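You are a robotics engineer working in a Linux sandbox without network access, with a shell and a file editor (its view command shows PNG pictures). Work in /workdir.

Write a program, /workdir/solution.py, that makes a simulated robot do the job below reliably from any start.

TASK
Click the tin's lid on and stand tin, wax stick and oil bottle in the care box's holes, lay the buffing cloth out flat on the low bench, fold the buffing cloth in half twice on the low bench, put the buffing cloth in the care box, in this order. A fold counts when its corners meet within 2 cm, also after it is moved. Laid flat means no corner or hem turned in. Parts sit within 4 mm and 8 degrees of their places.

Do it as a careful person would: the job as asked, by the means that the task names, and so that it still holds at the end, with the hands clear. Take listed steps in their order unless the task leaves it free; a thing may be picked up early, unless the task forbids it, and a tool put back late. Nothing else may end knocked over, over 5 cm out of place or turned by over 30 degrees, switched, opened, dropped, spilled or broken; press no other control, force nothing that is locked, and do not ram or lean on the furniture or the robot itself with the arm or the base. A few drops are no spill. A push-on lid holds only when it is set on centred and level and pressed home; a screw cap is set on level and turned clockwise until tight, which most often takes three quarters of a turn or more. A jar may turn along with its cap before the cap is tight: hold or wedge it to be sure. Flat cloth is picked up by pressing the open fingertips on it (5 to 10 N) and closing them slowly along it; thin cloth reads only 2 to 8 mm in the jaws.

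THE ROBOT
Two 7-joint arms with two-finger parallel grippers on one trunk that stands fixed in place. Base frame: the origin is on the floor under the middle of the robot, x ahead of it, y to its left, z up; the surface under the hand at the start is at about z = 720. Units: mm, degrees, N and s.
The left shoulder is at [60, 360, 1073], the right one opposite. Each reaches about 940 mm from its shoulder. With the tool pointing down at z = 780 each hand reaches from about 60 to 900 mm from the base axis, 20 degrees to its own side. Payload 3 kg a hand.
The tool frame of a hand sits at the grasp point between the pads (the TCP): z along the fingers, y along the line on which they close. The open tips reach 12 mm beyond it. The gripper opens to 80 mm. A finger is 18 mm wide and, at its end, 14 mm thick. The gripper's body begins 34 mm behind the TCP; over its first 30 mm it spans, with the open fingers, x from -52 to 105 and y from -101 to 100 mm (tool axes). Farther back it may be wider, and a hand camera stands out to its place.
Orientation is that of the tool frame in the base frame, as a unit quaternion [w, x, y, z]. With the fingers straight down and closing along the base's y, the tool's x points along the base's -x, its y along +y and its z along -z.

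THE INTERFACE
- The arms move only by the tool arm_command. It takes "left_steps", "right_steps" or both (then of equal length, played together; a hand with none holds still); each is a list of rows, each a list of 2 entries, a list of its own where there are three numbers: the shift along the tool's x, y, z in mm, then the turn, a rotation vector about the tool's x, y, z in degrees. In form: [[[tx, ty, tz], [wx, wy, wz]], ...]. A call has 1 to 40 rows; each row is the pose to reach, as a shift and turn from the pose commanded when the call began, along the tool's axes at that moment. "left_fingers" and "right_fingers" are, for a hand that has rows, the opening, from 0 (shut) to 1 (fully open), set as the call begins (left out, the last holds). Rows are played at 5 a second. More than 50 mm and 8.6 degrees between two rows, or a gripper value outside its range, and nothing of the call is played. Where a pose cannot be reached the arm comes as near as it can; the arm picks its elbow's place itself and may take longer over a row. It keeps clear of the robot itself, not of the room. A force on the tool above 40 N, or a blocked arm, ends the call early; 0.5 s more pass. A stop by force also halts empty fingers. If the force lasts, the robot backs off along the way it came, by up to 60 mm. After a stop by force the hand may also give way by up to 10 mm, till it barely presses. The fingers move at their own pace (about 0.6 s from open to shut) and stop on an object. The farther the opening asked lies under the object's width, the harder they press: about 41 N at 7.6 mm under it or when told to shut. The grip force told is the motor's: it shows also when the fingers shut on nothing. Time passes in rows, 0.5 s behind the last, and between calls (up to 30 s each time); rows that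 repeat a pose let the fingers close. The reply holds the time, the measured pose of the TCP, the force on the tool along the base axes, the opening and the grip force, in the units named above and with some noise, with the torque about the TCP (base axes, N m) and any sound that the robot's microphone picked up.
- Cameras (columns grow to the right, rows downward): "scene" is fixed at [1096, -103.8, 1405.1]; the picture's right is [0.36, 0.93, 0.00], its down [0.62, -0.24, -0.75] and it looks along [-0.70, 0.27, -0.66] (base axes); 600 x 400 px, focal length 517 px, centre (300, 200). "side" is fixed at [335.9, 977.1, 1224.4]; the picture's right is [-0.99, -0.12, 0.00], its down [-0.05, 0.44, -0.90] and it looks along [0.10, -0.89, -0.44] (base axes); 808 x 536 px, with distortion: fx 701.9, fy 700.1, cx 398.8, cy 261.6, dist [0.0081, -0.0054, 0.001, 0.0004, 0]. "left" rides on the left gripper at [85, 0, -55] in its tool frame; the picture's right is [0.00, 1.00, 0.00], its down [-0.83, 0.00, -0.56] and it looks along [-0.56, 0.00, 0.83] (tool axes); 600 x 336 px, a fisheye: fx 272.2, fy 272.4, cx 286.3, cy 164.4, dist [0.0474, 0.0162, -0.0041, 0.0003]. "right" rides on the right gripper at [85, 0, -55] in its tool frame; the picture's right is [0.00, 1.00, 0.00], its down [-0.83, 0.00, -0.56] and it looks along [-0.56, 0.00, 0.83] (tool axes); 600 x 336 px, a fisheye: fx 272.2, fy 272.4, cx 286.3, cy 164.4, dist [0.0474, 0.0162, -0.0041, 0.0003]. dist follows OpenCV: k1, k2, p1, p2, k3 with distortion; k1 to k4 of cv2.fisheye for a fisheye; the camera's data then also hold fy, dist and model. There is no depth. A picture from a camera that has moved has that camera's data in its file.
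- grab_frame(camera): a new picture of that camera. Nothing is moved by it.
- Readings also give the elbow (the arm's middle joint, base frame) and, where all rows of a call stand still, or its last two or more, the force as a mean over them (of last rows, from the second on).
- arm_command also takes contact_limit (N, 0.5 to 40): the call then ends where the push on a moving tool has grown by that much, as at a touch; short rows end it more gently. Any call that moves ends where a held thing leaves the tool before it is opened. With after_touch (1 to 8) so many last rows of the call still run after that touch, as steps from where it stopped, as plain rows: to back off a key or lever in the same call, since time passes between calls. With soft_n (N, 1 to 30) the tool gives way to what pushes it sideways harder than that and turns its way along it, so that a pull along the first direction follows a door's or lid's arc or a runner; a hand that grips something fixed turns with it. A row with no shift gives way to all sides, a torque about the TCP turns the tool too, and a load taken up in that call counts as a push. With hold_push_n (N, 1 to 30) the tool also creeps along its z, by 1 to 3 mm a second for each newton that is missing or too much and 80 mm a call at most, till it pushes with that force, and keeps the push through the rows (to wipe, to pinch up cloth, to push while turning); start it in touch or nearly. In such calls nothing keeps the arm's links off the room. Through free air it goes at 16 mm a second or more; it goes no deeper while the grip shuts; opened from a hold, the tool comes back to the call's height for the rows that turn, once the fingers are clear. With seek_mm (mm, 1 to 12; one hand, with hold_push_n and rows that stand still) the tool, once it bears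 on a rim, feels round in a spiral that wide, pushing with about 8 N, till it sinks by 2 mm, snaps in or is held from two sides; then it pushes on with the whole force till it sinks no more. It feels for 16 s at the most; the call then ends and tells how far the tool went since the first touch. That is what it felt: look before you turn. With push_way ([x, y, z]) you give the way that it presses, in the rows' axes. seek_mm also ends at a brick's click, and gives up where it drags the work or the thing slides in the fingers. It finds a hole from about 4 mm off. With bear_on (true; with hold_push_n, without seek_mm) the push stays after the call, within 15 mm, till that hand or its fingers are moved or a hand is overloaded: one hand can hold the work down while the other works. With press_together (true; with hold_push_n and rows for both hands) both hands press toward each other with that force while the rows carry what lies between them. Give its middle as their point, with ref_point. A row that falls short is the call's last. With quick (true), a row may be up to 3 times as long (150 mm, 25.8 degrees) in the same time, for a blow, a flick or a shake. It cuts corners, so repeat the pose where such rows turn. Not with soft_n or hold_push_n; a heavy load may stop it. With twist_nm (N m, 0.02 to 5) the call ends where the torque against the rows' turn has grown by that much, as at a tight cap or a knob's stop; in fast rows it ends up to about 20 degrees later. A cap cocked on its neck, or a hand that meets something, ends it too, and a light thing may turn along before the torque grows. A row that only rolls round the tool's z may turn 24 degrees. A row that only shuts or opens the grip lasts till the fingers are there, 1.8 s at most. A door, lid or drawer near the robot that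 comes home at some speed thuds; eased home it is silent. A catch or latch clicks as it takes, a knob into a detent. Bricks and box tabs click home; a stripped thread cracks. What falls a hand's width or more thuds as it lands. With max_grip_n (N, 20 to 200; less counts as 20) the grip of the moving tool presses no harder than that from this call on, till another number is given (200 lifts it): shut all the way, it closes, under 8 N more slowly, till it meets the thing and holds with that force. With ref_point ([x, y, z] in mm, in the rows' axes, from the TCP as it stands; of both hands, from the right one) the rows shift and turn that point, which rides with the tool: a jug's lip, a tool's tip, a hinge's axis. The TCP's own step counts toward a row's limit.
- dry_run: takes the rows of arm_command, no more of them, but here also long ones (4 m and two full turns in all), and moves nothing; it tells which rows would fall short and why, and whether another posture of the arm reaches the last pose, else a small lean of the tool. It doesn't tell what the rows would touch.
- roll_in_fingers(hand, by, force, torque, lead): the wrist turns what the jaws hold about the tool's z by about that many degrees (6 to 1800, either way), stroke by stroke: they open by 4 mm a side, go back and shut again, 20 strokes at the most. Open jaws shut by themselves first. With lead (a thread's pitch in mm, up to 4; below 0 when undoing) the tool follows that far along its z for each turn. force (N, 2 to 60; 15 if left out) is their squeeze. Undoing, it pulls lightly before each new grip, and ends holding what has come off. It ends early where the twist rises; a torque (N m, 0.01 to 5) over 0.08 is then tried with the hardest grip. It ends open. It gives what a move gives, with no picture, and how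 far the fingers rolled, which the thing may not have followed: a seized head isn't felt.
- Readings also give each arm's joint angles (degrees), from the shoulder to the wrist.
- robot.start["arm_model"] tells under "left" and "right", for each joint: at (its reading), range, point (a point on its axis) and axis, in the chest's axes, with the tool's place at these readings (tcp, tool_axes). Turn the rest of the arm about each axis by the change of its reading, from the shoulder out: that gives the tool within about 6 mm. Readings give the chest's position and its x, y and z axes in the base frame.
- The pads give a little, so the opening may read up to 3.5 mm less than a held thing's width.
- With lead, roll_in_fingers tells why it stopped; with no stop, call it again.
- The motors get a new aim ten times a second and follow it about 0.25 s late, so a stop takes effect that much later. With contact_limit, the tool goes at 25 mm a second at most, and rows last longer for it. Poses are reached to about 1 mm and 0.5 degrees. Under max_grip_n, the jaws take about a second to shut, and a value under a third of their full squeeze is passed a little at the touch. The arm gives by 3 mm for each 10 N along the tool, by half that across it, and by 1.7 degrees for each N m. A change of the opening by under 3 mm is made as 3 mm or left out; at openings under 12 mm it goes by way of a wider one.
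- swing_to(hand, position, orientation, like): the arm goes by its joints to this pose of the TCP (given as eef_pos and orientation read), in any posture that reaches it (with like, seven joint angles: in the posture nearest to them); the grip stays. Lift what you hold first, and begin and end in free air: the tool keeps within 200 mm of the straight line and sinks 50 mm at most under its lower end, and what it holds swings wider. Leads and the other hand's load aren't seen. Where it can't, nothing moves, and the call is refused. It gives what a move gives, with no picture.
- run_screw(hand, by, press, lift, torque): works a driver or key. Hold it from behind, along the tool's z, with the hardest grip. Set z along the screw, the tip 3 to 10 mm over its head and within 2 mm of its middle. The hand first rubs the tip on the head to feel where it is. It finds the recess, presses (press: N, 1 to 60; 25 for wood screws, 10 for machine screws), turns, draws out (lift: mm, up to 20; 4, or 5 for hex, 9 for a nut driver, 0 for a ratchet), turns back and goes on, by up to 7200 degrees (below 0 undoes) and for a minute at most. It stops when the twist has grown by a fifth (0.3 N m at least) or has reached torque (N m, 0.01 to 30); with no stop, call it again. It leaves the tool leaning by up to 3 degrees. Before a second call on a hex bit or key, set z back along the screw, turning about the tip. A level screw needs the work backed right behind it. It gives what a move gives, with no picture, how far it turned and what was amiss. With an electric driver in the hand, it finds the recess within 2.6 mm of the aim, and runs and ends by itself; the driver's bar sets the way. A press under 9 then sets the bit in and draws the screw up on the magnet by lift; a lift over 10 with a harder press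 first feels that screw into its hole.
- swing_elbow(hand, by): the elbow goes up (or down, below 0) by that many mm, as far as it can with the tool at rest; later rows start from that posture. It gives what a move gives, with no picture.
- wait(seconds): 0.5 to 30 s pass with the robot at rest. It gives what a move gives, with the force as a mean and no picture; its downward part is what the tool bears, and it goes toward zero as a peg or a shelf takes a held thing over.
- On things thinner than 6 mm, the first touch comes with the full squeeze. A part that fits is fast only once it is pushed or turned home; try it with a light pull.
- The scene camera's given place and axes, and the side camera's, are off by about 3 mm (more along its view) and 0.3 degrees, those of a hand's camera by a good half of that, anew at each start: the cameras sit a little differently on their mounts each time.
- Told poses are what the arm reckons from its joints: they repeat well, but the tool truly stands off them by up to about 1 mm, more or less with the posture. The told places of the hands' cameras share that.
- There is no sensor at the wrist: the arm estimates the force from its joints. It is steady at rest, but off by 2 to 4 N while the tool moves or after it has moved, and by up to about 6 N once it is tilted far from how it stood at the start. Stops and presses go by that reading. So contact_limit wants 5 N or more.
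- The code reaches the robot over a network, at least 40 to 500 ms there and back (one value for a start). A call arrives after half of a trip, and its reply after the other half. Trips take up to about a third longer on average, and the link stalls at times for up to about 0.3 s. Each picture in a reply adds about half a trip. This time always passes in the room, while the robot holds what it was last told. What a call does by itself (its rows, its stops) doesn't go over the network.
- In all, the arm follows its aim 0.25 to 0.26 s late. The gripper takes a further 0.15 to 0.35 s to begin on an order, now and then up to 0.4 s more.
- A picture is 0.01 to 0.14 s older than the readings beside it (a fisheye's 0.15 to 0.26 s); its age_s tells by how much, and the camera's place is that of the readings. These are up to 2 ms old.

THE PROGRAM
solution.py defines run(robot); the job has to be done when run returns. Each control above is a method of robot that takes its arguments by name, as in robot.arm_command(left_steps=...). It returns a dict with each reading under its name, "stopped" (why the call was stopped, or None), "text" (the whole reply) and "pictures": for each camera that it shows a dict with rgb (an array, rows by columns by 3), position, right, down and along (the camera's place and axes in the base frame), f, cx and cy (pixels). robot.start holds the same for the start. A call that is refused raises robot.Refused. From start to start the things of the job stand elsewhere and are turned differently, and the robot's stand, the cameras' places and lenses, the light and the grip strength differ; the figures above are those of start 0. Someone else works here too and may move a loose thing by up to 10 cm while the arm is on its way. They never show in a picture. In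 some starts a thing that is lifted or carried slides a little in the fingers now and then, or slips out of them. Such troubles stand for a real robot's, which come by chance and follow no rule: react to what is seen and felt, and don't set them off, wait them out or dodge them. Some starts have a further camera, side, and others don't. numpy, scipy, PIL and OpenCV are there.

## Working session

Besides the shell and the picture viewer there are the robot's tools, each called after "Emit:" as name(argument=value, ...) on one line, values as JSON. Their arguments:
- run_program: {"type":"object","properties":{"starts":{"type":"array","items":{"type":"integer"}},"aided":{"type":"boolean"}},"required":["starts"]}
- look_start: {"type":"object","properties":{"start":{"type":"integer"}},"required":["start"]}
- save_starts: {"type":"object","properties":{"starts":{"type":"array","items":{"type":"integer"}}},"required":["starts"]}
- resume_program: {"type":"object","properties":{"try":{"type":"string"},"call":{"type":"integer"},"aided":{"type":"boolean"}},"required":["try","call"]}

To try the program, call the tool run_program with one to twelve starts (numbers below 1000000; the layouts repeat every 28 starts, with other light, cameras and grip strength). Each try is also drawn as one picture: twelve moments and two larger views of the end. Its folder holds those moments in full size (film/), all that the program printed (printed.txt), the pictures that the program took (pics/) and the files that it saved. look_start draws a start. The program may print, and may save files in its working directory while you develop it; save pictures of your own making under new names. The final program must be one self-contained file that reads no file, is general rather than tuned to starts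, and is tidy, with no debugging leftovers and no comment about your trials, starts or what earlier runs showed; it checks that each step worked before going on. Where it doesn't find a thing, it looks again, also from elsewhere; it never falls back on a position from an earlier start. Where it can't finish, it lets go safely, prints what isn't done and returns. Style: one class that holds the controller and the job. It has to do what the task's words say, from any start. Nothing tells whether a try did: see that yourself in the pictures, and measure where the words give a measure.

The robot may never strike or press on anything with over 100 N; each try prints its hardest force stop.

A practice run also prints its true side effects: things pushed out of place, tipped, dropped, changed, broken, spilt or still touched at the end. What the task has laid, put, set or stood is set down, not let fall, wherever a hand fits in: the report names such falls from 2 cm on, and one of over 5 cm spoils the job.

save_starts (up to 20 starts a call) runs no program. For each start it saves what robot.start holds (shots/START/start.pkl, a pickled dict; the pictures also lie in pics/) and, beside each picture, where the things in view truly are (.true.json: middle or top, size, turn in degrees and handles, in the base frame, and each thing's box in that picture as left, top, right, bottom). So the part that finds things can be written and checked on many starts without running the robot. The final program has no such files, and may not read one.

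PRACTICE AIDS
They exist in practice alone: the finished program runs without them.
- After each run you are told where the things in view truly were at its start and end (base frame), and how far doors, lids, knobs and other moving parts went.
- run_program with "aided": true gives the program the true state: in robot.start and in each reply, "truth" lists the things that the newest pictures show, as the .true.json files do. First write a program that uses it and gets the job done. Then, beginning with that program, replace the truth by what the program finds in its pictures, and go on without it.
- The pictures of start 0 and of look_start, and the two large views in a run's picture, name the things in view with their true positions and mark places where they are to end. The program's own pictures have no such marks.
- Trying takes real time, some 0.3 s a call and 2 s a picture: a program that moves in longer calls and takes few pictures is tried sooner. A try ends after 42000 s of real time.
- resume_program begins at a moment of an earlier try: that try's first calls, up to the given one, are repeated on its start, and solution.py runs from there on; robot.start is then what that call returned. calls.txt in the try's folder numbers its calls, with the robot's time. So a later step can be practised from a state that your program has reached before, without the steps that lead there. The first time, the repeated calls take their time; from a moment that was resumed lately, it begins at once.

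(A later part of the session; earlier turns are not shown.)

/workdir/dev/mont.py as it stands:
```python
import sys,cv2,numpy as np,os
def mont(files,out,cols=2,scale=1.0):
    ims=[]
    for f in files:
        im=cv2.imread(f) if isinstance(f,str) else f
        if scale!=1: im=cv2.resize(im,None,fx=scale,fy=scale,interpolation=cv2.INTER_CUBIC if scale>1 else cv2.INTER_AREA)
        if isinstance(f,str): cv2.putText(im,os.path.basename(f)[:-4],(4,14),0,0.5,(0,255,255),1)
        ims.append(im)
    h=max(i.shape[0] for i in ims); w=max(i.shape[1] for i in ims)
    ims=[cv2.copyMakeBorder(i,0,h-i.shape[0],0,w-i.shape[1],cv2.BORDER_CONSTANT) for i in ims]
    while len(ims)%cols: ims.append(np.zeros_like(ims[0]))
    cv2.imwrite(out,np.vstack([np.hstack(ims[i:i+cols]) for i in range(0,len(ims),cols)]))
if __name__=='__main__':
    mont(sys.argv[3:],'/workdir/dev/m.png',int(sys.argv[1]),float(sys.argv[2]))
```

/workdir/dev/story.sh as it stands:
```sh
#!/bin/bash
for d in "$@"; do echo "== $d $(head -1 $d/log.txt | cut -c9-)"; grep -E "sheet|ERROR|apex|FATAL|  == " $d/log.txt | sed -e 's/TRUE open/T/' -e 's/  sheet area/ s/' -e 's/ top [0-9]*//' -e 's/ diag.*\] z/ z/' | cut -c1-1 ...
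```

```bash
cd /workdir && dev/story.sh runs/021_start1{77,80,85,88,91} | cut -c1-150
```

```text
== runs/021_start177 =2.0 rt=5 n=1 swing at [ 500. -360. 1100.] err [ 0.  -0.4 -0.5] 0.2 F [0. 0. 1.] op 79.9 J [0, -20, 0, 136, 0, 64, 0]  
 s 0.26 [291.  68. 261.  98.] stray 80 [] T 0.26 sides [147, 114, 177, 127] z [1, 1, 1, 1]
    apex [520. 504. 722.] from held 269 length 323
 s 0.59 [346. 214. 351. 191.] stray 11 ['out'] T 0.59 sides [143, 337, 189, 350] z [1, 3, 5, 3]
 s 0.96 [345. 336. 340. 336.] stray 7 ['in'] T 0.94 sides [340, 346, 344, 352] z [1, 2, 1, 1]
ERROR stopped in row 1 (right hand): the arm was blocked (forearm on the other arm); the commanded pose is now the measured one
ERROR (drop) an arm fell short
ERROR (attempt) move an arm fell short
ERROR (attempt) rise an arm fell short
ERROR (attempt) park an arm fell short
 s 1.00 [352. 348. 344. 347.] stray 5 ['smooth'] T 1.00 sides [351, 349, 353, 357] z [1, 2, 1, 2]
  == flat
  == variant {'first': 32, 'push': 8, 'inset': 15, 'w2': 46, 'w3': 44}
  == folded 350.0 [172. 351. 171. 357.] stray 4 T 0.51 sides [5, 349, 11, 357] z [2, 1, 1, 2]
  == folded 175.0 [174. 175. 181. 159.] stray 31 T 0.26 sides [125, 74, 125, 14] z [1, 1, 1, 2]
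ERROR the cloth is not folded evenly
 s 0.27 [172. 175. 183. 149.] stray 26 [] T 0.26 sides [125, 74, 125, 14] z [1, 1, 1, 2]
    apex [504. 466. 722.] from held 234 length 343
 s 0.67 [340. 224. 337. 229.] stray 29 ['out'] T 0.67 sides [156, 337, 190, 329] z [1, 9, 6, 2]
 s 0.63 [340. 229. 356. 203.] stray 11 ['out'] T 0.63 sides [155, 343, 129, 340] z [2, 13, 3, 4]
 s 0.89 [348. 310. 346. 320.] stray 17 ['in'] T 0.89 sides [325, 334, 333, 351] z [3, 9, 1, 1]
ERROR stopped in row 1 (left hand): the arm was blocked (arm near the other arm); the commanded pose is now the measured one
ERROR (drop) stopped in row 1 (left hand): the arm was blocked (arm near the other arm); the commanded pose is now the measured one
ERROR (attempt) rise an arm fell short
 s 1.00 [347. 346. 345. 340.] stray 9 ['smooth'] T 0.99 sides [352, 351, 352, 351] z [3, 8, 1, 1]
 s 1.00 [350. 348. 346. 341.] stray 8 ['smooth'] T 0.99 sides [353, 353, 353, 351] z [3, 8, 1, 1]
ERROR an arm fell short
 s 1.00 [351. 347. 347. 340.] stray 10 ['smooth'] T 0.99 sides [353, 353, 353, 351] z [3, 8, 1, 1]
ERROR an arm fell short
 s 0.28 [ 89. 279.  91. 303.] stray 66 [] T 0.29 sides [309, 232, 65, 161] z [1, 1, 1, 1]
ERROR the cloth was missed
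 s 0.29 [ 59. 304.  91. 305.] stray 71 [] T 0.30 sides [325, 223, 61, 159] z [1, 1, 1, 1]
    apex [492. 516. 722.] from held 259 length 249
 s 0.55 [324. 210. 278. 187.] stray 35 ['out'] T 0.56 sides [306, 160, 328, 86] z [1, 5, 6, 20]
 s 0.59 [322. 229. 326. 223.] stray 23 ['out'] T 0.59 sides [312, 148, 324, 129] z [6, 3, 5, 1]
FATAL time
== runs/021_start180 =2.6 rt=7 n=1 swing at [ 501. -359. 1100.] err [ 1.3  0.7 -0.4] 0.3 F [ 1. -0. -1.] op 80.0 J [0, -20, 0, 135, 0, 65, 0]  
 s 0.16 [221.  64. 234.  74.] stray 71 [] T 0.16 sides [123, 125, 148, 126] z [1, 1, 1, 11]
ERROR the cloth was missed
 s 0.16 [252.  66. 244.  32.] stray 102 [] T 0.17 sides [126, 142, 158, 145] z [1, 1, 1, 4]
    apex [653. 268. 722.] from held 242 length 351
 s 0.70 [349. 200. 315. 282.] stray 41 ['out'] T 0.69 sides [312, 282, 309, 194] z [5, 17, 1, 3]
 s 0.66 [347. 204. 358. 214.] stray 23 ['out'] T 0.64 sides [337, 136, 316, 202] z [1, 1, 4, 2]
 s 0.87 [356. 322. 353. 279.] stray 9 ['in'] T 0.85 sides [350, 245, 347, 317] z [1, 1, 1, 26]
 s 0.63 [346. 214. 369. 132.] stray 37 ['out'] T 0.61 sides [334, 119, 299, 162] z [1, 12, 1, 3]
    apex [717. 295. 722.] from held 310 length 395
 s 0.68 [332. 224. 351. 256.] stray 16 ['out'] T 0.66 sides [339, 224, 336, 246] z [1, 1, 2, 29]
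 s 0.74 [343. 256. 355. 234.] stray 15 ['out'] T 0.72 sides [344, 210, 340, 162] z [1, 1, 3, 6]
 s 0.89 [350. 310. 348. 305.] stray 11 ['in'] T 0.87 sides [334, 311, 352, 307] z [3, 1, 1, 1]
 s 1.02 [353. 341. 352. 348.] stray 12 ['smooth'] T 1.00 sides [344, 342, 351, 353] z [1, 1, 1, 1]
 s 1.02 [355. 341. 349. 347.] stray 13 ['smooth'] T 1.00 sides [345, 344, 351, 354] z [1, 1, 1, 1]
 s 1.02 [356. 341. 346. 352.] stray 13 ['smooth'] T 1.00 sides [345, 344, 351, 354] z [1, 1, 1, 1]
 s 0.64 [343. 208. 356. 245.] stray 17 ['out'] T 0.62 sides [340, 153, 346, 222] z [10, 2, 1, 4]
 s 0.87 [349. 270. 350. 331.] stray 11 ['in'] T 0.85 sides [347, 243, 349, 334] z [1, 10, 1, 3]
 s 0.69 [349. 244. 348. 236.] stray 15 ['out'] T 0.68 sides [337, 173, 339, 144] z [1, 1, 3, 6]
    apex [629. 248. 722.] from held 211 length 319
 s 0.48 [249. 226. 334. 220.] stray 46 ['out'] T 0.47 sides [289, 157, 302, 216] z [3, 10, 7, 4]
    apex [499. 172. 722.] from held 62 length 356
ERROR no neighbouring corner came out
 s 0.29 [132. 332.  72. 251.] stray 46 [] T 0.28 sides [23, 265, 62, 289] z [1, 10, 29, 43]
FATAL time
== runs/021_start185 =1.9 rt=4 n=1 swing at [ 500. -360. 1100.] err [ 0.2 -0.3  0.4] 0.3 F [ 0. -0. -0.] op 80.0 J [0, -20, 0, 135, 0, 65, 0]  
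 s 0.28 [205. 148. 293. 116.] stray 44 [] T 0.27 sides [121, 171, 277, 76] z [1, 1, 1, 1]
    apex [645. 330. 722.] from held 279 length 310
 s 0.64 [348. 227. 355. 209.] stray 12 ['out'] T 0.64 sides [192, 339, 217, 348] z [1, 8, 5, 5]
 s 0.97 [350. 333. 342. 335.] stray 8 ['in'] T 0.96 sides [341, 346, 336, 354] z [1, 1, 1, 1]
 s 1.01 [354. 348. 345. 341.] stray 10 ['smooth'] T 1.00 sides [355, 347, 352, 358] z [1, 1, 1, 2]
 s 1.02 [354. 348. 345. 344.] stray 8 ['smooth'] T 1.00 sides [354, 348, 353, 358] z [1, 1, 1, 2]
 s 1.02 [353. 351. 343. 352.] stray 7 ['smooth'] T 1.00 sides [355, 347, 353, 358] z [1, 1, 1, 2]
  == flat
  == variant {'first': 40, 'push': 12, 'inset': 11, 'w2': 46, 'w3': 36}
  == folded 350.0 [170. 354. 171. 363.] stray 5 T 0.52 sides [5, 348, 12, 357] z [3, 1, 1, 4]
  == folded 175.0 [175. 173. 196. 161.] stray 40 T 0.28 sides [162, 94, 158, 4] z [2, 1, 1, 4]
ERROR the cloth is not folded evenly
 s 0.29 [174. 172. 191. 158.] stray 38 [] T 0.28 sides [162, 94, 158, 4] z [2, 1, 1, 4]
    apex [631. 258. 722.] from held 218 length 347
ERROR no neighbouring corner came out
 s 0.41 [ 71. 353. 164. 315.] stray 30 [] T 0.39 sides [226, 284, 38, 125] z [22, 1, 5, 1]
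    apex [601. 300. 722.] from held 226 length 287
 s 0.47 [221. 216. 328. 266.] stray 33 ['out'] T 0.47 sides [254, 213, 319, 189] z [1, 1, 1, 1]
    apex [687. 272. 722.] from held 272 length 361
 s 0.68 [347. 229. 350. 253.] stray 13 ['out'] T 0.67 sides [352, 236, 329, 253] z [5, 1, 3, 23]
 s 0.95 [347. 333. 350. 337.] stray 14 ['in'] T 0.93 sides [350, 338, 349, 338] z [4, 1, 1, 14]
 s 1.02 [354. 349. 350. 344.] stray 10 ['smooth'] T 0.99 sides [357, 353, 350, 354] z [5, 1, 1, 14]
 s 1.02 [354. 347. 349. 345.] stray 9 ['smooth'] T 1.00 sides [357, 353, 350, 354] z [5, 1, 1, 14]
 s 1.02 [356. 348. 347. 346.] stray 9 ['smooth'] T 1.00 sides [357, 352, 350, 354] z [5, 1, 1, 14]
 s 0.76 [350. 255. 354. 261.] stray 14 ['out'] T 0.75 sides [347, 209, 352, 199] z [3, 2, 1, 1]
 s 0.98 [347. 332. 350. 341.] stray 5 ['in'] T 0.96 sides [351, 337, 350, 345] z [1, 7, 1, 1]
FATAL time
== runs/021_start188 =2.0 rt=5 n=1 swing at [ 500. -360. 1100.] err [-0.4 -0.2 -0.1] 0.3 F [-1.  0. -0.] op 79.9 J [0, -20, 0, 136, 0, 64, 0]  
 s 0.20 [191.  83. 208. 139.] stray 50 [] T 0.19 sides [142, 113, 168, 122] z [7, 1, 46, 1]
    apex [614. 443. 722.] from held 298 length 384
 s 0.60 [337. 230. 350. 201.] stray 32 ['out'] T 0.60 sides [346, 206, 340, 207] z [6, 6, 1, 1]
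 s 0.97 [341. 339. 343. 333.] stray 10 ['in'] T 0.94 sides [349, 335, 347, 345] z [1, 1, 1, 1]
 s 1.02 [354. 349. 345. 349.] stray 7 ['smooth'] T 0.99 sides [351, 354, 356, 355] z [1, 1, 1, 1]
  == flat
  == variant {'first': 32, 'push': 8, 'inset': 15, 'w2': 50, 'w3': 36}
  == folded 350.0 [172. 352. 172. 360.] stray 3 T 0.50 sides [351, 6, 355, 8] z [1, 1, 2, 3]
  == folded 175.0 [173. 172. 170. 173.] stray 8 T 0.25 sides [6, 10, 10, 5] z [3, 1, 1, 4]
  == spread 7.1 TRUE spread 10 / 11 [[0, 0, 3], [-1, -6, 1], [-10, -2, 1], [-3, 4, 4]]
  == folded 175.0 [178. 184. 162. 171.] stray 13 T 0.26 sides [5, 16, 5, 20] z [28, 24, 24, 24]
  == spread 22.6 TRUE spread 21 / 21 [[0, 0, 28], [1, -2, 24], [-11, 9, 24], [-14, 13, 24]]
  == boxed
 s 0.27 [162. 184. 160. 181.] stray 14 [] T 0.26 sides [5, 16, 5, 20] z [28, 24, 24, 24]
    apex [576. 480. 722.] from held 292 length 391
 s 0.62 [331. 217. 353. 219.] stray 19 ['out'] T 0.62 sides [198, 340, 168, 330] z [1, 14, 15, 16]
 s 0.67 [345. 228. 359. 232.] stray 6 ['out'] T 0.66 sides [177, 349, 158, 348] z [3, 1, 1, 3]
 s 0.98 [347. 338. 345. 337.] stray 7 ['in'] T 0.95 sides [340, 353, 341, 351] z [1, 1, 1, 1]
 s 1.02 [351. 349. 350. 352.] stray 5 ['smooth'] T 0.99 sides [355, 355, 355, 353] z [1, 1, 1, 1]
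  == flat
  == variant {'first': 32, 'push': 12, 'inset': 15, 'w2': 46, 'w3': 44}
  == folded 350.0 [170. 351. 171. 359.] stray 5 T 0.50 sides [5, 356, 3, 352] z [1, 3, 3, 1]
  == folded 175.0 [175. 174. 217. 174.] stray 17 T 0.28 sides [118, 14, 145, 94] z [1, 1, 1, 1]
ERROR the cloth is not folded evenly
 s 0.28 [173. 175. 212. 169.] stray 16 [] T 0.28 sides [118, 14, 145, 94] z [1, 1, 1, 1]
    apex [565. 479. 722.] from held 283 length 384
 s 0.67 [339. 249. 345. 184.] stray 22 ['out'] T 0.66 sides [341, 229, 344, 137] z [2, 6, 1, 8]
FATAL time
== runs/021_start191 =2.8 rt=6 n=1 swing at [ 500. -360. 1100.] err [-0.2  0.2  0.1] 0.2 F [-1.  2. -2.] op 79.9 J [0, -20, 0, 136, 0, 64, 0]  
 s 0.24 [235.  55. 283. 123.] stray 50 [] T 0.24 sides [99, 137, 239, 34] z [1, 1, 1, 1]
    apex [565. 461. 722.] from held 296 length 312
 s 0.61 [349. 214. 344. 204.] stray 12 ['out'] T 0.60 sides [180, 347, 202, 350] z [1, 6, 5, 7]
 s 0.95 [344. 341. 345. 328.] stray 17 ['in'] T 0.93 sides [342, 346, 346, 346] z [1, 1, 1, 2]
 s 1.01 [354. 348. 347. 341.] stray 12 ['smooth'] T 1.00 sides [353, 349, 352, 357] z [1, 1, 1, 4]
 s 1.02 [353. 348. 347. 351.] stray 5 ['smooth'] T 0.98 sides [354, 350, 353, 356] z [1, 1, 1, 4]
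  == flat
  == variant {'first': 40, 'push': 12, 'inset': 15, 'w2': 43, 'w3': 36}
  == folded 350.0 [175. 352. 173. 361.] stray 4 T 0.51 sides [6, 350, 9, 353] z [2, 1, 1, 6]
  == folded 175.0 [174. 173. 208. 162.] stray 28 T 0.27 sides [84, 17, 99, 35] z [1, 1, 1, 4]
ERROR the cloth is not folded evenly
 s 0.27 [172. 172. 206. 159.] stray 23 [] T 0.27 sides [84, 17, 99, 35] z [1, 1, 1, 4]
    apex [462. 295. 722.] from held 102 length 326
ERROR no neighbouring corner came out
 s 0.38 [190. 211. 175. 302.] stray 20 [] T 0.37 sides [283, 18, 293, 39] z [20, 3, 6, 1]
    apex [481. 377. 722.] from held 179 length 257
ERROR no neighbouring corner came out
 s 0.31 [ 40. 329. 129. 326.] stray 67 [] T 0.31 sides [278, 327, 94, 60] z [22, 1, 1, 1]
    apex [527. 385. 722.] from held 214 length 314
 s 0.60 [348. 229. 313. 215.] stray 32 ['out'] T 0.59 sides [215, 348, 211, 305] z [5, 4, 10, 3]
 s 0.94 [335. 313. 342. 325.] stray 11 ['in'] T 0.92 sides [326, 322, 334, 347] z [2, 2, 1, 1]
 s 0.99 [346. 340. 343. 345.] stray 8 ['smooth'] T 0.97 sides [343, 346, 351, 347] z [3, 2, 1, 1]
 s 1.01 [354. 343. 344. 345.] stray 6 ['smooth'] T 0.99 sides [347, 355, 353, 348] z [3, 3, 1, 1]
  == flat
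  == variant {'first': 40, 'push': 8, 'inset': 11, 'w2': 50, 'w3': 36}
  == folded 350.0 [172. 348. 171. 361.] stray 5 T 0.49 sides [8, 352, 8, 350] z [1, 2, 2, 1]
  == folded 175.0 [178. 173. 196. 159.] stray 27 T 0.28 sides [63, 16, 140, 79] z [1, 1, 1, 1]
ERROR the cloth is not folded evenly
 s 0.29 [176. 173. 195. 158.] stray 25 [] T 0.28 sides [63, 16, 140, 79] z [1, 1, 1, 1]
    apex [605. 352. 722.] from held 253 length 337
 s 0.76 [340. 222. 323. 320.] stray 24 ['out'] T 0.74 sides [171, 325, 320, 314] z [16, 1, 1, 16]
FATAL time
```

```bash
cd /workdir && dev/story.sh runs/021_start179 | cut -c1-150 | head -60; tail -3 runs/021_start179/log.txt | cut -c1-200
```

```text
== runs/021_start179 =2.9 rt=6 n=1 swing at [ 500. -359. 1100.] err [0.1 0.6 0.3] 0.1 F [-0. -1. -0.] op 79.9 J [0, -20, 0, 135, 0, 64, 0]  
 s 0.18 [229.  65. 248.  80.] stray 79 [] T 0.19 sides [118, 134, 209, 110] z [9, 1, 1, 7]
    apex [632. 362. 722.] from held 279 length 350
 s 0.65 [340. 234. 356. 220.] stray 4 ['out'] T 0.65 sides [215, 343, 199, 346] z [1, 17, 5, 5]
 s 0.95 [350. 326. 342. 320.] stray 13 ['in'] T 0.95 sides [337, 346, 332, 355] z [1, 1, 1, 2]
 s 1.00 [353. 347. 342. 333.] stray 18 ['smooth'] T 0.98 sides [354, 348, 351, 357] z [1, 1, 1, 3]
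 s 1.00 [354. 345. 343. 334.] stray 17 ['smooth'] T 1.00 sides [353, 348, 351, 358] z [1, 1, 1, 3]
ERROR an arm fell short
ERROR (drop) an arm fell short
ERROR (attempt) rise an arm fell short
ERROR (attempt) park an arm fell short
ERROR (attempt) rise an arm fell short
ERROR (attempt) park an arm fell short
ERROR an arm fell short
ERROR (drop) an arm fell short
ERROR (attempt) rise an arm fell short
ERROR (attempt) park an arm fell short
ERROR (attempt) rise an arm fell short
ERROR (attempt) park an arm fell short
ERROR an arm fell short
ERROR (drop) an arm fell short
ERROR (attempt) rise an arm fell short
ERROR (attempt) park an arm fell short
ERROR (attempt) rise an arm fell short
ERROR (attempt) park an arm fell short
ERROR an arm fell short
ERROR (drop) an arm fell short
ERROR (attempt) rise an arm fell short
ERROR (attempt) park an arm fell short
ERROR (attempt) rise an arm fell short
ERROR (attempt) park an arm fell short
ERROR an arm fell short
ERROR (drop) an arm fell short
ERROR (attempt) rise an arm fell short
ERROR (attempt) park an arm fell short
ERROR (attempt) rise an arm fell short
ERROR (attempt) park an arm fell short
ERROR an arm fell short
ERROR (drop) an arm fell short
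ERROR (attempt) rise an arm fell short
ERROR (attempt) park an arm fell short
ERROR (attempt) rise an arm fell short
ERROR (attempt) park an arm fell short
ERROR an arm fell short
ERROR (drop) an arm fell short
ERROR (attempt) rise an arm fell short
ERROR (attempt) park an arm fell short
ERROR (attempt) rise an arm fell short
ERROR (attempt) park an arm fell short
ERROR an arm fell short
ERROR (drop) an arm fell short
ERROR (attempt) rise an arm fell short
ERROR (attempt) park an arm fell short
ERROR (attempt) rise an arm fell short
ERROR (attempt) park an arm fell short
ERROR an arm fell short
ERROR (drop) an arm fell short
ERROR (attempt) rise an arm fell short
ERROR (attempt) park an arm fell short
ERROR (attempt) rise an arm fell short
ERROR (attempt) rise an arm fell short
  #2878 l t=4218.2 rt=9741 n=2  at [358. 505. 831.] err [  0.    0.  -59.3] 0.0 F [-1.  2.  0.] op 59.8 J [12, 1, -43, 175, -16, -10, -104]  {'left hand out of reach, approached as far as the arm can'
ERROR (attempt) park an arm fell short
```

```bash
cd /workdir
for s in 168 171 172 177 185 188 191; do echo "== $s"; awk '/== folded 350/{f=1} f&&/pinched|fold grip|== folded|variant/{print} /== folded 175/{f=0}' runs/021_start$s/log.txt | cut -c1-170; done
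```

```text
== 168
  == folded 350.0 [173. 354. 171. 360.] stray 4 TRUE open 0.51 top 736 sides [12, 351, 12, 358] diag [352, 357] z [3, 1, 1, 5]
    pinched 46 [2.0, 2.4]
    fold grip TRUE spread 338 / 338 [[0, 0, 1], [-11, -17, 1], [327, -20, 1], [320, -6, 4]] top 751
  == folded 175.0 [174. 179. 189. 138.] stray 36 TRUE open 0.27 top 771 sides [154, 95, 148, 18] diag [153, 160] z [1, 1, 1, 2]
  == folded 350.0 [167. 354. 170. 361.] stray 6 TRUE open 0.48 top 737 sides [7, 354, 9, 355] diag [360, 349] z [1, 3, 2, 1]
    pinched 43 [4.0, 2.4]
    fold grip TRUE spread 344 / 344 [[0, 0, 1], [18, 10, 1], [335, 14, 1], [344, -6, 3]] top 754
  == folded 175.0 [170. 184. 206. 182.] stray 13 TRUE open 0.29 top 760 sides [70, 30, 96, 20] diag [77, 90] z [1, 1, 3, 1]
== 171
  == folded 350.0 [173. 354. 171. 359.] stray 4 TRUE open 0.51 top 734 sides [7, 350, 12, 356] diag [350, 356] z [2, 1, 1, 7]
    pinched 43 [2.1, 2.3]
    fold grip TRUE spread 339 / 339 [[0, 0, 2], [-13, -13, 1], [326, -15, 1], [322, -6, 8]] top 751
  == folded 175.0 [172. 174. 205. 181.] stray 22 TRUE open 0.29 top 768 sides [148, 55, 127, 15] diag [135, 145] z [1, 1, 1, 7]
  == folded 350.0 [172. 352. 172. 359.] stray 3 TRUE open 0.50 top 735 sides [351, 14, 356, 8] diag [358, 349] z [1, 1, 2, 6]
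    pinched 50 [2.6, 2.3]
    fold grip TRUE spread 326 / 326 [[0, 0, 1], [326, -5, 1], [315, 14, 1], [7, 8, 7]] top 751
  == folded 175.0 [179. 169. 237. 175.] stray 33 TRUE open 0.29 top 759 sides [56, 139, 18, 123] diag [134, 134] z [1, 4, 1, 1]
== 172
  == folded 350.0 [172. 355. 171. 363.] stray 4 TRUE open 0.51 top 736 sides [348, 8, 357, 15] diag [350, 355] z [1, 5, 8, 3]
    pinched 46 [2.3, 2.9]
    fold grip TRUE spread 334 / 334 [[0, 0, 1], [-334, 1, 7], [-325, 13, 6], [-3, 13, 3]] top 750
  == folded 175.0 [172. 179. 221. 154.] stray 28 TRUE open 0.30 top 769 sides [87, 172, 23, 163] diag [168, 178] z [1, 1, 1, 2]
== 177
  == folded 350.0 [172. 351. 171. 357.] stray 4 TRUE open 0.51 top 734 sides [5, 349, 11, 357] diag [348, 358] z [2, 1, 1, 2]
    pinched 46 [2.0, 2.3]
    fold grip TRUE spread 336 / 336 [[0, 0, 1], [-12, -13, 1], [324, -17, 1], [322, -8, 2]] top 751
  == folded 175.0 [174. 175. 181. 159.] stray 31 TRUE open 0.26 top 791 sides [125, 74, 125, 14] diag [121, 135] z [1, 1, 1, 2]
== 185
  == folded 350.0 [170. 354. 171. 363.] stray 5 TRUE open 0.52 top 735 sides [5, 348, 12, 357] diag [349, 356] z [3, 1, 1, 4]
    pinched 46 [2.5, 2.5]
    fold grip TRUE spread 317 / 317 [[0, 0, 2], [-4, -9, 1], [313, -9, 1], [304, 1, 3]] top 752
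  == folded 175.0 [175. 173. 196. 161.] stray 40 TRUE open 0.28 top 774 sides [162, 94, 158, 4] diag [157, 161] z [2, 1, 1, 4]
== 188
  == folded 350.0 [172. 352. 172. 360.] stray 3 TRUE open 0.50 top 736 sides [351, 6, 355, 8] diag [353, 353] z [1, 1, 2, 3]
    pinched 50 [2.4, 4.3]
    fold grip TRUE spread 309 / 309 [[0, 0, 1], [-308, -6, 1], [-309, -1, 2], [-2, 5, 2]] top 753
  == folded 175.0 [173. 172. 170. 173.] stray 8 TRUE open 0.25 top 745 sides [6, 10, 10, 5] diag [10, 11] z [3, 1, 1, 4]
  == folded 350.0 [170. 351. 171. 359.] stray 5 TRUE open 0.50 top 734 sides [5, 356, 3, 352] diag [353, 355] z [1, 3, 3, 1]
    pinched 46 [2.2, 2.6]
    fold grip TRUE spread 338 / 338 [[0, 0, 1], [8, 6, 3], [329, 5, 2], [338, -4, 4]] top 751
  == folded 175.0 [175. 174. 217. 174.] stray 17 TRUE open 0.28 top 771 sides [118, 14, 145, 94] diag [129, 141] z [1, 1, 1, 1]
== 191
  == folded 350.0 [175. 352. 173. 361.] stray 4 TRUE open 0.51 top 733 sides [6, 350, 9, 353] diag [349, 354] z [2, 1, 1, 6]
    pinched 43 [3.1, 2.4]
    fold grip TRUE spread 339 / 339 [[0, 0, 2], [-13, -14, 1], [326, -14, 1], [321, -6, 6]] top 753
  == folded 175.0 [174. 173. 208. 162.] stray 28 TRUE open 0.27 top 756 sides [84, 17, 99, 35] diag [90, 99] z [1, 1, 1, 4]
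  == folded 350.0 [172. 348. 171. 361.] stray 5 TRUE open 0.49 top 735 sides [8, 352, 8, 350] diag [347, 355] z [1, 2, 2, 1]
    pinched 50 [3.4, 2.4]
    fold grip TRUE spread 322 / 322 [[0, 0, 1], [4, 2, 3], [-312, 11, 3], [-318, 1, 2]] top 754
  == folded 175.0 [178. 173. 196. 159.] stray 27 TRUE open 0.28 top 759 sides [63, 16, 140, 79] diag [70, 138] z [1, 1, 1, 1]
```

```bash
cd /workdir && for d in runs/015_start*; do if grep -q "folded" $d/log.txt; then echo "== $d"; grep -E "variant|folded|pinched|fold grip|spine" $d/log.txt | awk '/folded/{f=1} f||/variant/{print}' | cut -c1-150 | head -14; fi; done 2>/dev/null | head -70; cat dev/show.py
```

```text
import sys,pickle,glob,os; sys.path.insert(0,'/workdir/dev')
import numpy as np,cv2
from base1 import ortho,project
from mont import mont
def th(d,name):
    for t in d['truth'] or []:
        if t['name']==name and 'centre' in t: return t
def top(f,res=1.6,z=722,half=290):
    d=pickle.load(open(f,'rb')); t=th(d,'buffing cloth'); c=np.array(t['centre'])
    x0,y0=c[0]-half,c[1]-half
    o=ortho(d['pic'],x0,x0+2*half,y0,y0+2*half,z,res)[:,:,::-1].copy()
    for k in t['own_corners']: cv2.circle(o,(int((k[1]-y0)/res),int((k[0]-x0)/res)),3,(0,0,255),-1)
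    cv2.putText(o,f.split('/')[-2][4:]+' '+os.path.basename(f)[1:-4]+' %.2f'%t['lies_open'],(3,14),0,0.5,(0,255,255),1)
    return o
def raw(f):
    d=pickle.load(open(f,'rb')); t=th(d,'buffing cloth'); o=d['pic']['rgb'][:,:,::-1].copy()
    if t:
      for k in project(d['pic'],np.array(t['own_corners'])): cv2.circle(o,tuple(int(v) for v in np.clip(k,-999,999)),2,(0,0,255),-1)
    cv2.putText(o,f.split('/')[-2][4:]+' '+os.path.basename(f)[1:-4],(3,14),0,0.5,(0,255,255),1)
    return o
if __name__=='__main__':
    mode,cols,sc=sys.argv[1],int(sys.argv[2]),float(sys.argv[3])
    mont([top(f,sc) if mode=='top' else raw(f) for f in sys.argv[4:]],'/workdir/dev/m.png',cols,1 if mode=='top' else sc)
```

```bash
cd /workdir && for d in runs/01[6-9]_start146 runs/020_start146; do echo "== $d"; grep -E "pinched|==|grip" $d/log.txt | cut -c1-170 | head -16; done; ls runs/021_start188/*.pkl | tail -60 | xargs -n1 basename | tr '\n' ' '
```

```text
== runs/016_start146
  >> pinched mean [527. 341. 723.] rel c2 [[-327, 9, 1], [-327, 3, 0], [0, 0, 0], [-3, 7, 6]] spread 327 top 753.0
  >> spine pinched mean [643. 285. 722.] rel c2 [[-113, 221, 1], [-100, 81, 0], [0, 0, 0], [-102, 207, 2]] spread 248 top 756.0
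== runs/017_start146
== runs/018_start146
== runs/019_start146
== runs/020_start146
p276_look_at_hems.pkl p277_look_at_hems.pkl p289_overlook.pkl p291_look_at_hems.pkl p292_look_at_hems.pkl p297_take_hems.pkl p298_take_hems.pkl p306_overlook.pkl p308_overlook.pkl p311_find_box.pkl p313_find_box.pkl p315_find_box.pkl p320_look_at_hems.pkl p321_look_at_hems.pkl p326_take_hems.pkl p327_take_hems.pkl p337_overlook.pkl p339_overlook.pkl p343_run.pkl p345_overlook.pkl p347_overlook.pkl p349_overlook.pkl p357_catch_lowest_corner.pkl p360_catch_lowest_corner.pkl p362_catch_lowest_corner.pkl p364_catch_lowest_corner.pkl p373_take_next_corner.pkl p375_look_at_hems.pkl p392_overlook.pkl p394_overlook.pkl p397_look_at_hems.pkl p398_look_at_hems.pkl p412_overlook.pkl p414_overlook.pkl p416_look_at_hems.pkl p417_look_at_hems.pkl p429_overlook.pkl p431_overlook.pkl p433_look_at_hems.pkl p434_look_at_hems.pkl p446_overlook.pkl p448_overlook.pkl p450_look_at_hems.pkl p451_look_at_hems.pkl p463_overlook.pkl p465_look_at_hems.pkl p466_look_at_hems.pkl p471_take_hems.pkl p472_take_hems.pkl p480_overlook.pkl p490_overlook.pkl p492_overlook.pkl p500_catch_lowest_corner.pkl p503_catch_lowest_corner.pkl p505_catch_lowest_corner.pkl p507_catch_lowest_corner.pkl p516_take_next_corner.pkl p518_look_at_hems.pkl p532_overlook.pkl p534_overlook.pkl 
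```

```bash
cd /workdir && ls runs/015_start146 | head; for d in runs/015_start*; do ls $d/log.txt $d/printed.txt 2>/dev/null | tr '\n' ' '; done | cut -c1-300; echo; grep -h -E "variant" runs/015_start*/log.txt | head -12 | cut -c1-150; grep -E "==" runs/015_start146/log.txt | head | cut -c1-150; python dev/show.py raw 2 1.3 runs/021_start188/p{289,306,292,298,466,472}_*.pkl
```

```text
calls.txt
film.png
log.txt
p003_overlook.pkl
p005_find_box.pkl
p007_find_box.pkl
p009_find_box.pkl
p014_survey.pkl
p017_survey.pkl
p020_survey.pkl
runs/015_start140/log.txt runs/015_start140/printed.txt runs/015_start142/log.txt runs/015_start142/printed.txt runs/015_start143/log.txt runs/015_start143/printed.txt runs/015_start145/log.txt runs/015_start145/printed.txt runs/015_start146/log.txt runs/015_start146/printed.txt runs/015_start148/lo

variant {'shake': 0, 'w2': 40, 'inset': 0, 'w3': 40, 'margin': 8}
variant {'shake': 1, 'w2': 40, 'inset': -5, 'w3': 40, 'margin': 8}
variant {'shake': 0, 'w2': 56, 'inset': 8, 'w3': 40, 'margin': 8}
variant {'shake': 1, 'w2': 56, 'inset': 0, 'w3': 40, 'margin': 8}
variant {'shake': 0, 'w2': 40, 'inset': -5, 'w3': 44, 'margin': -4}
variant {'shake': 1, 'w2': 40, 'inset': 8, 'w3': 44, 'margin': -4}
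variant {'shake': 0, 'w2': 56, 'inset': 0, 'w3': 44, 'margin': -4}
variant {'shake': 1, 'w2': 56, 'inset': -5, 'w3': 44, 'margin': -4}
variant {'shake': 0, 'w2': 40, 'inset': 8, 'w3': 30, 'margin': 8}
variant {'shake': 1, 'w2': 40, 'inset': 0, 'w3': 30, 'margin': 8}
variant {'shake': 0, 'w2': 56, 'inset': -5, 'w3': 30, 'margin': 8}
variant {'shake': 1, 'w2': 56, 'inset': 8, 'w3': 30, 'margin': 8}
  == flat
  == halved [166. 358. 170. 361.] stray 14 area 0.501 TRUE open 0.50 top 734 sides [5, 353, 11, 356] diag [355, 354] z [3, 1, 1, 8]
  == quartered [182. 183. 176. 185.] stray 3 area 0.274 TRUE open 0.26 top 745 sides [20, 6, 7, 23] diag [25, 9] z [1, 1, 2, 8]
```

View /workdir/dev/m.png

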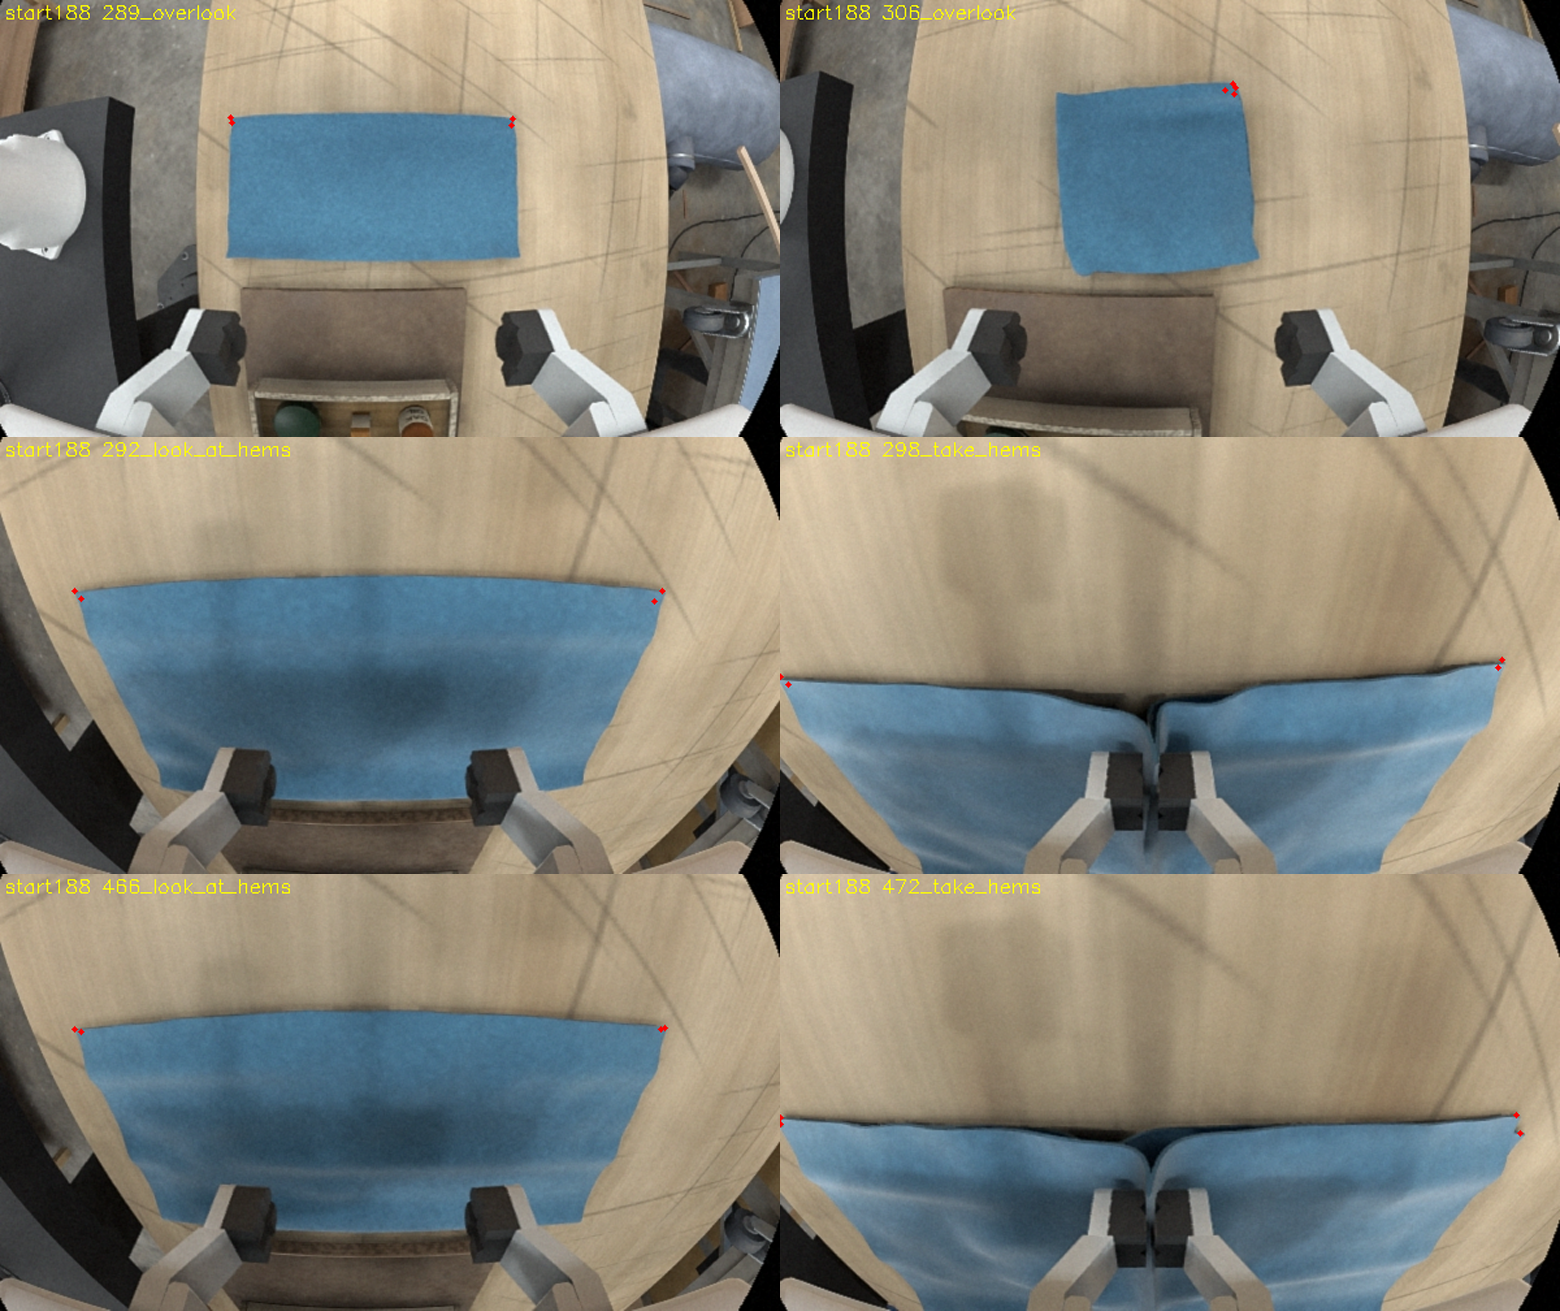

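```bash
cd /workdir && for s in 142 143 145 146 151; do d=runs/015_start$s; echo "== $s $(head -1 $d/log.txt)"; awk '/== halved/{f=1} f&&/pinched|==|grip/{print} f&&/hold_p/&&!/op [3-9][0-9]\./{print "      ", $1,$2, $(NF-9), $(NF-8)}' $d/log.txt | cut -c1-150 | head -16; done; python -c "import mujoco" 2>&1 | tail -1
```

```text
== 142 variant {'shake': 1, 'w2': 40, 'inset': -5, 'w3': 40, 'margin': 8}
== 143 variant {'shake': 0, 'w2': 56, 'inset': 8, 'w3': 40, 'margin': 8}
  == halved [152. 351. 164. 359.] stray 19 area 0.479 TRUE open 0.51 top 730 sides [3, 350, 8, 352] diag [348, 354] z [2, 1, 1, 7]
       #303 r op 4.5
       #303 l op 8.1
  == quartered [177. 170. 175. 183.] stray 18 area 0.271 TRUE open 0.27 top 740 sides [13, 26, 7, 21] diag [18, 28] z [1, 3, 1, 8]
       #328 r op 4.2
       #328 l op 8.2
       #336 l op 7.5
       #336 r op 2.1
== 145 variant {'shake': 1, 'w2': 56, 'inset': 0, 'w3': 40, 'margin': 8}
  == halved [150. 363. 165. 361.] stray 15 area 0.490 TRUE open 0.50 top 735 sides [24, 345, 12, 357] diag [367, 336] z [1, 1, 3, 1]
       #239 r op 2.6
       #239 l op 8.2
  == quartered [168. 188. 186. 152.] stray 15 area 0.273 TRUE open 0.26 top 749 sides [46, 41, 25, 30] diag [11, 63] z [1, 11, 3, 6]
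       #261 r op 3.0
       #261 l op 7.6
       #269 l op 7.6
       #269 r op 3.0
== 146 variant {'shake': 0, 'w2': 40, 'inset': -5, 'w3': 44, 'margin': -4}
  == halved [166. 358. 170. 361.] stray 14 area 0.501 TRUE open 0.50 top 734 sides [5, 353, 11, 356] diag [355, 354] z [3, 1, 1, 8]
       #212 r op 3.9
       #212 l op 3.6
  == quartered [182. 183. 176. 185.] stray 3 area 0.274 TRUE open 0.26 top 745 sides [20, 6, 7, 23] diag [25, 9] z [1, 1, 2, 8]
       #238 r op 4.4
       #238 l op 3.6
       #246 l op 3.4
       #246 r op 4.2
== 151 variant {'shake': 1, 'w2': 56, 'inset': -5, 'w3': 44, 'margin': -4}
  == halved [166. 358. 168. 364.] stray 15 area 0.505 TRUE open 0.51 top 733 sides [5, 356, 6, 355] diag [354, 357] z [2, 1, 1, 5]
       #223 r op 3.9
       #223 l op 4.8
  == quartered [181. 193. 178. 187.] stray 13 area 0.291 TRUE open 0.27 top 740 sides [42, 8, 5, 39] diag [38, 11] z [1, 1, 2, 7]
       #246 r op 6.2
       #246 l op 8.5
       #254 l op 8.3
       #254 r op 4.6
```

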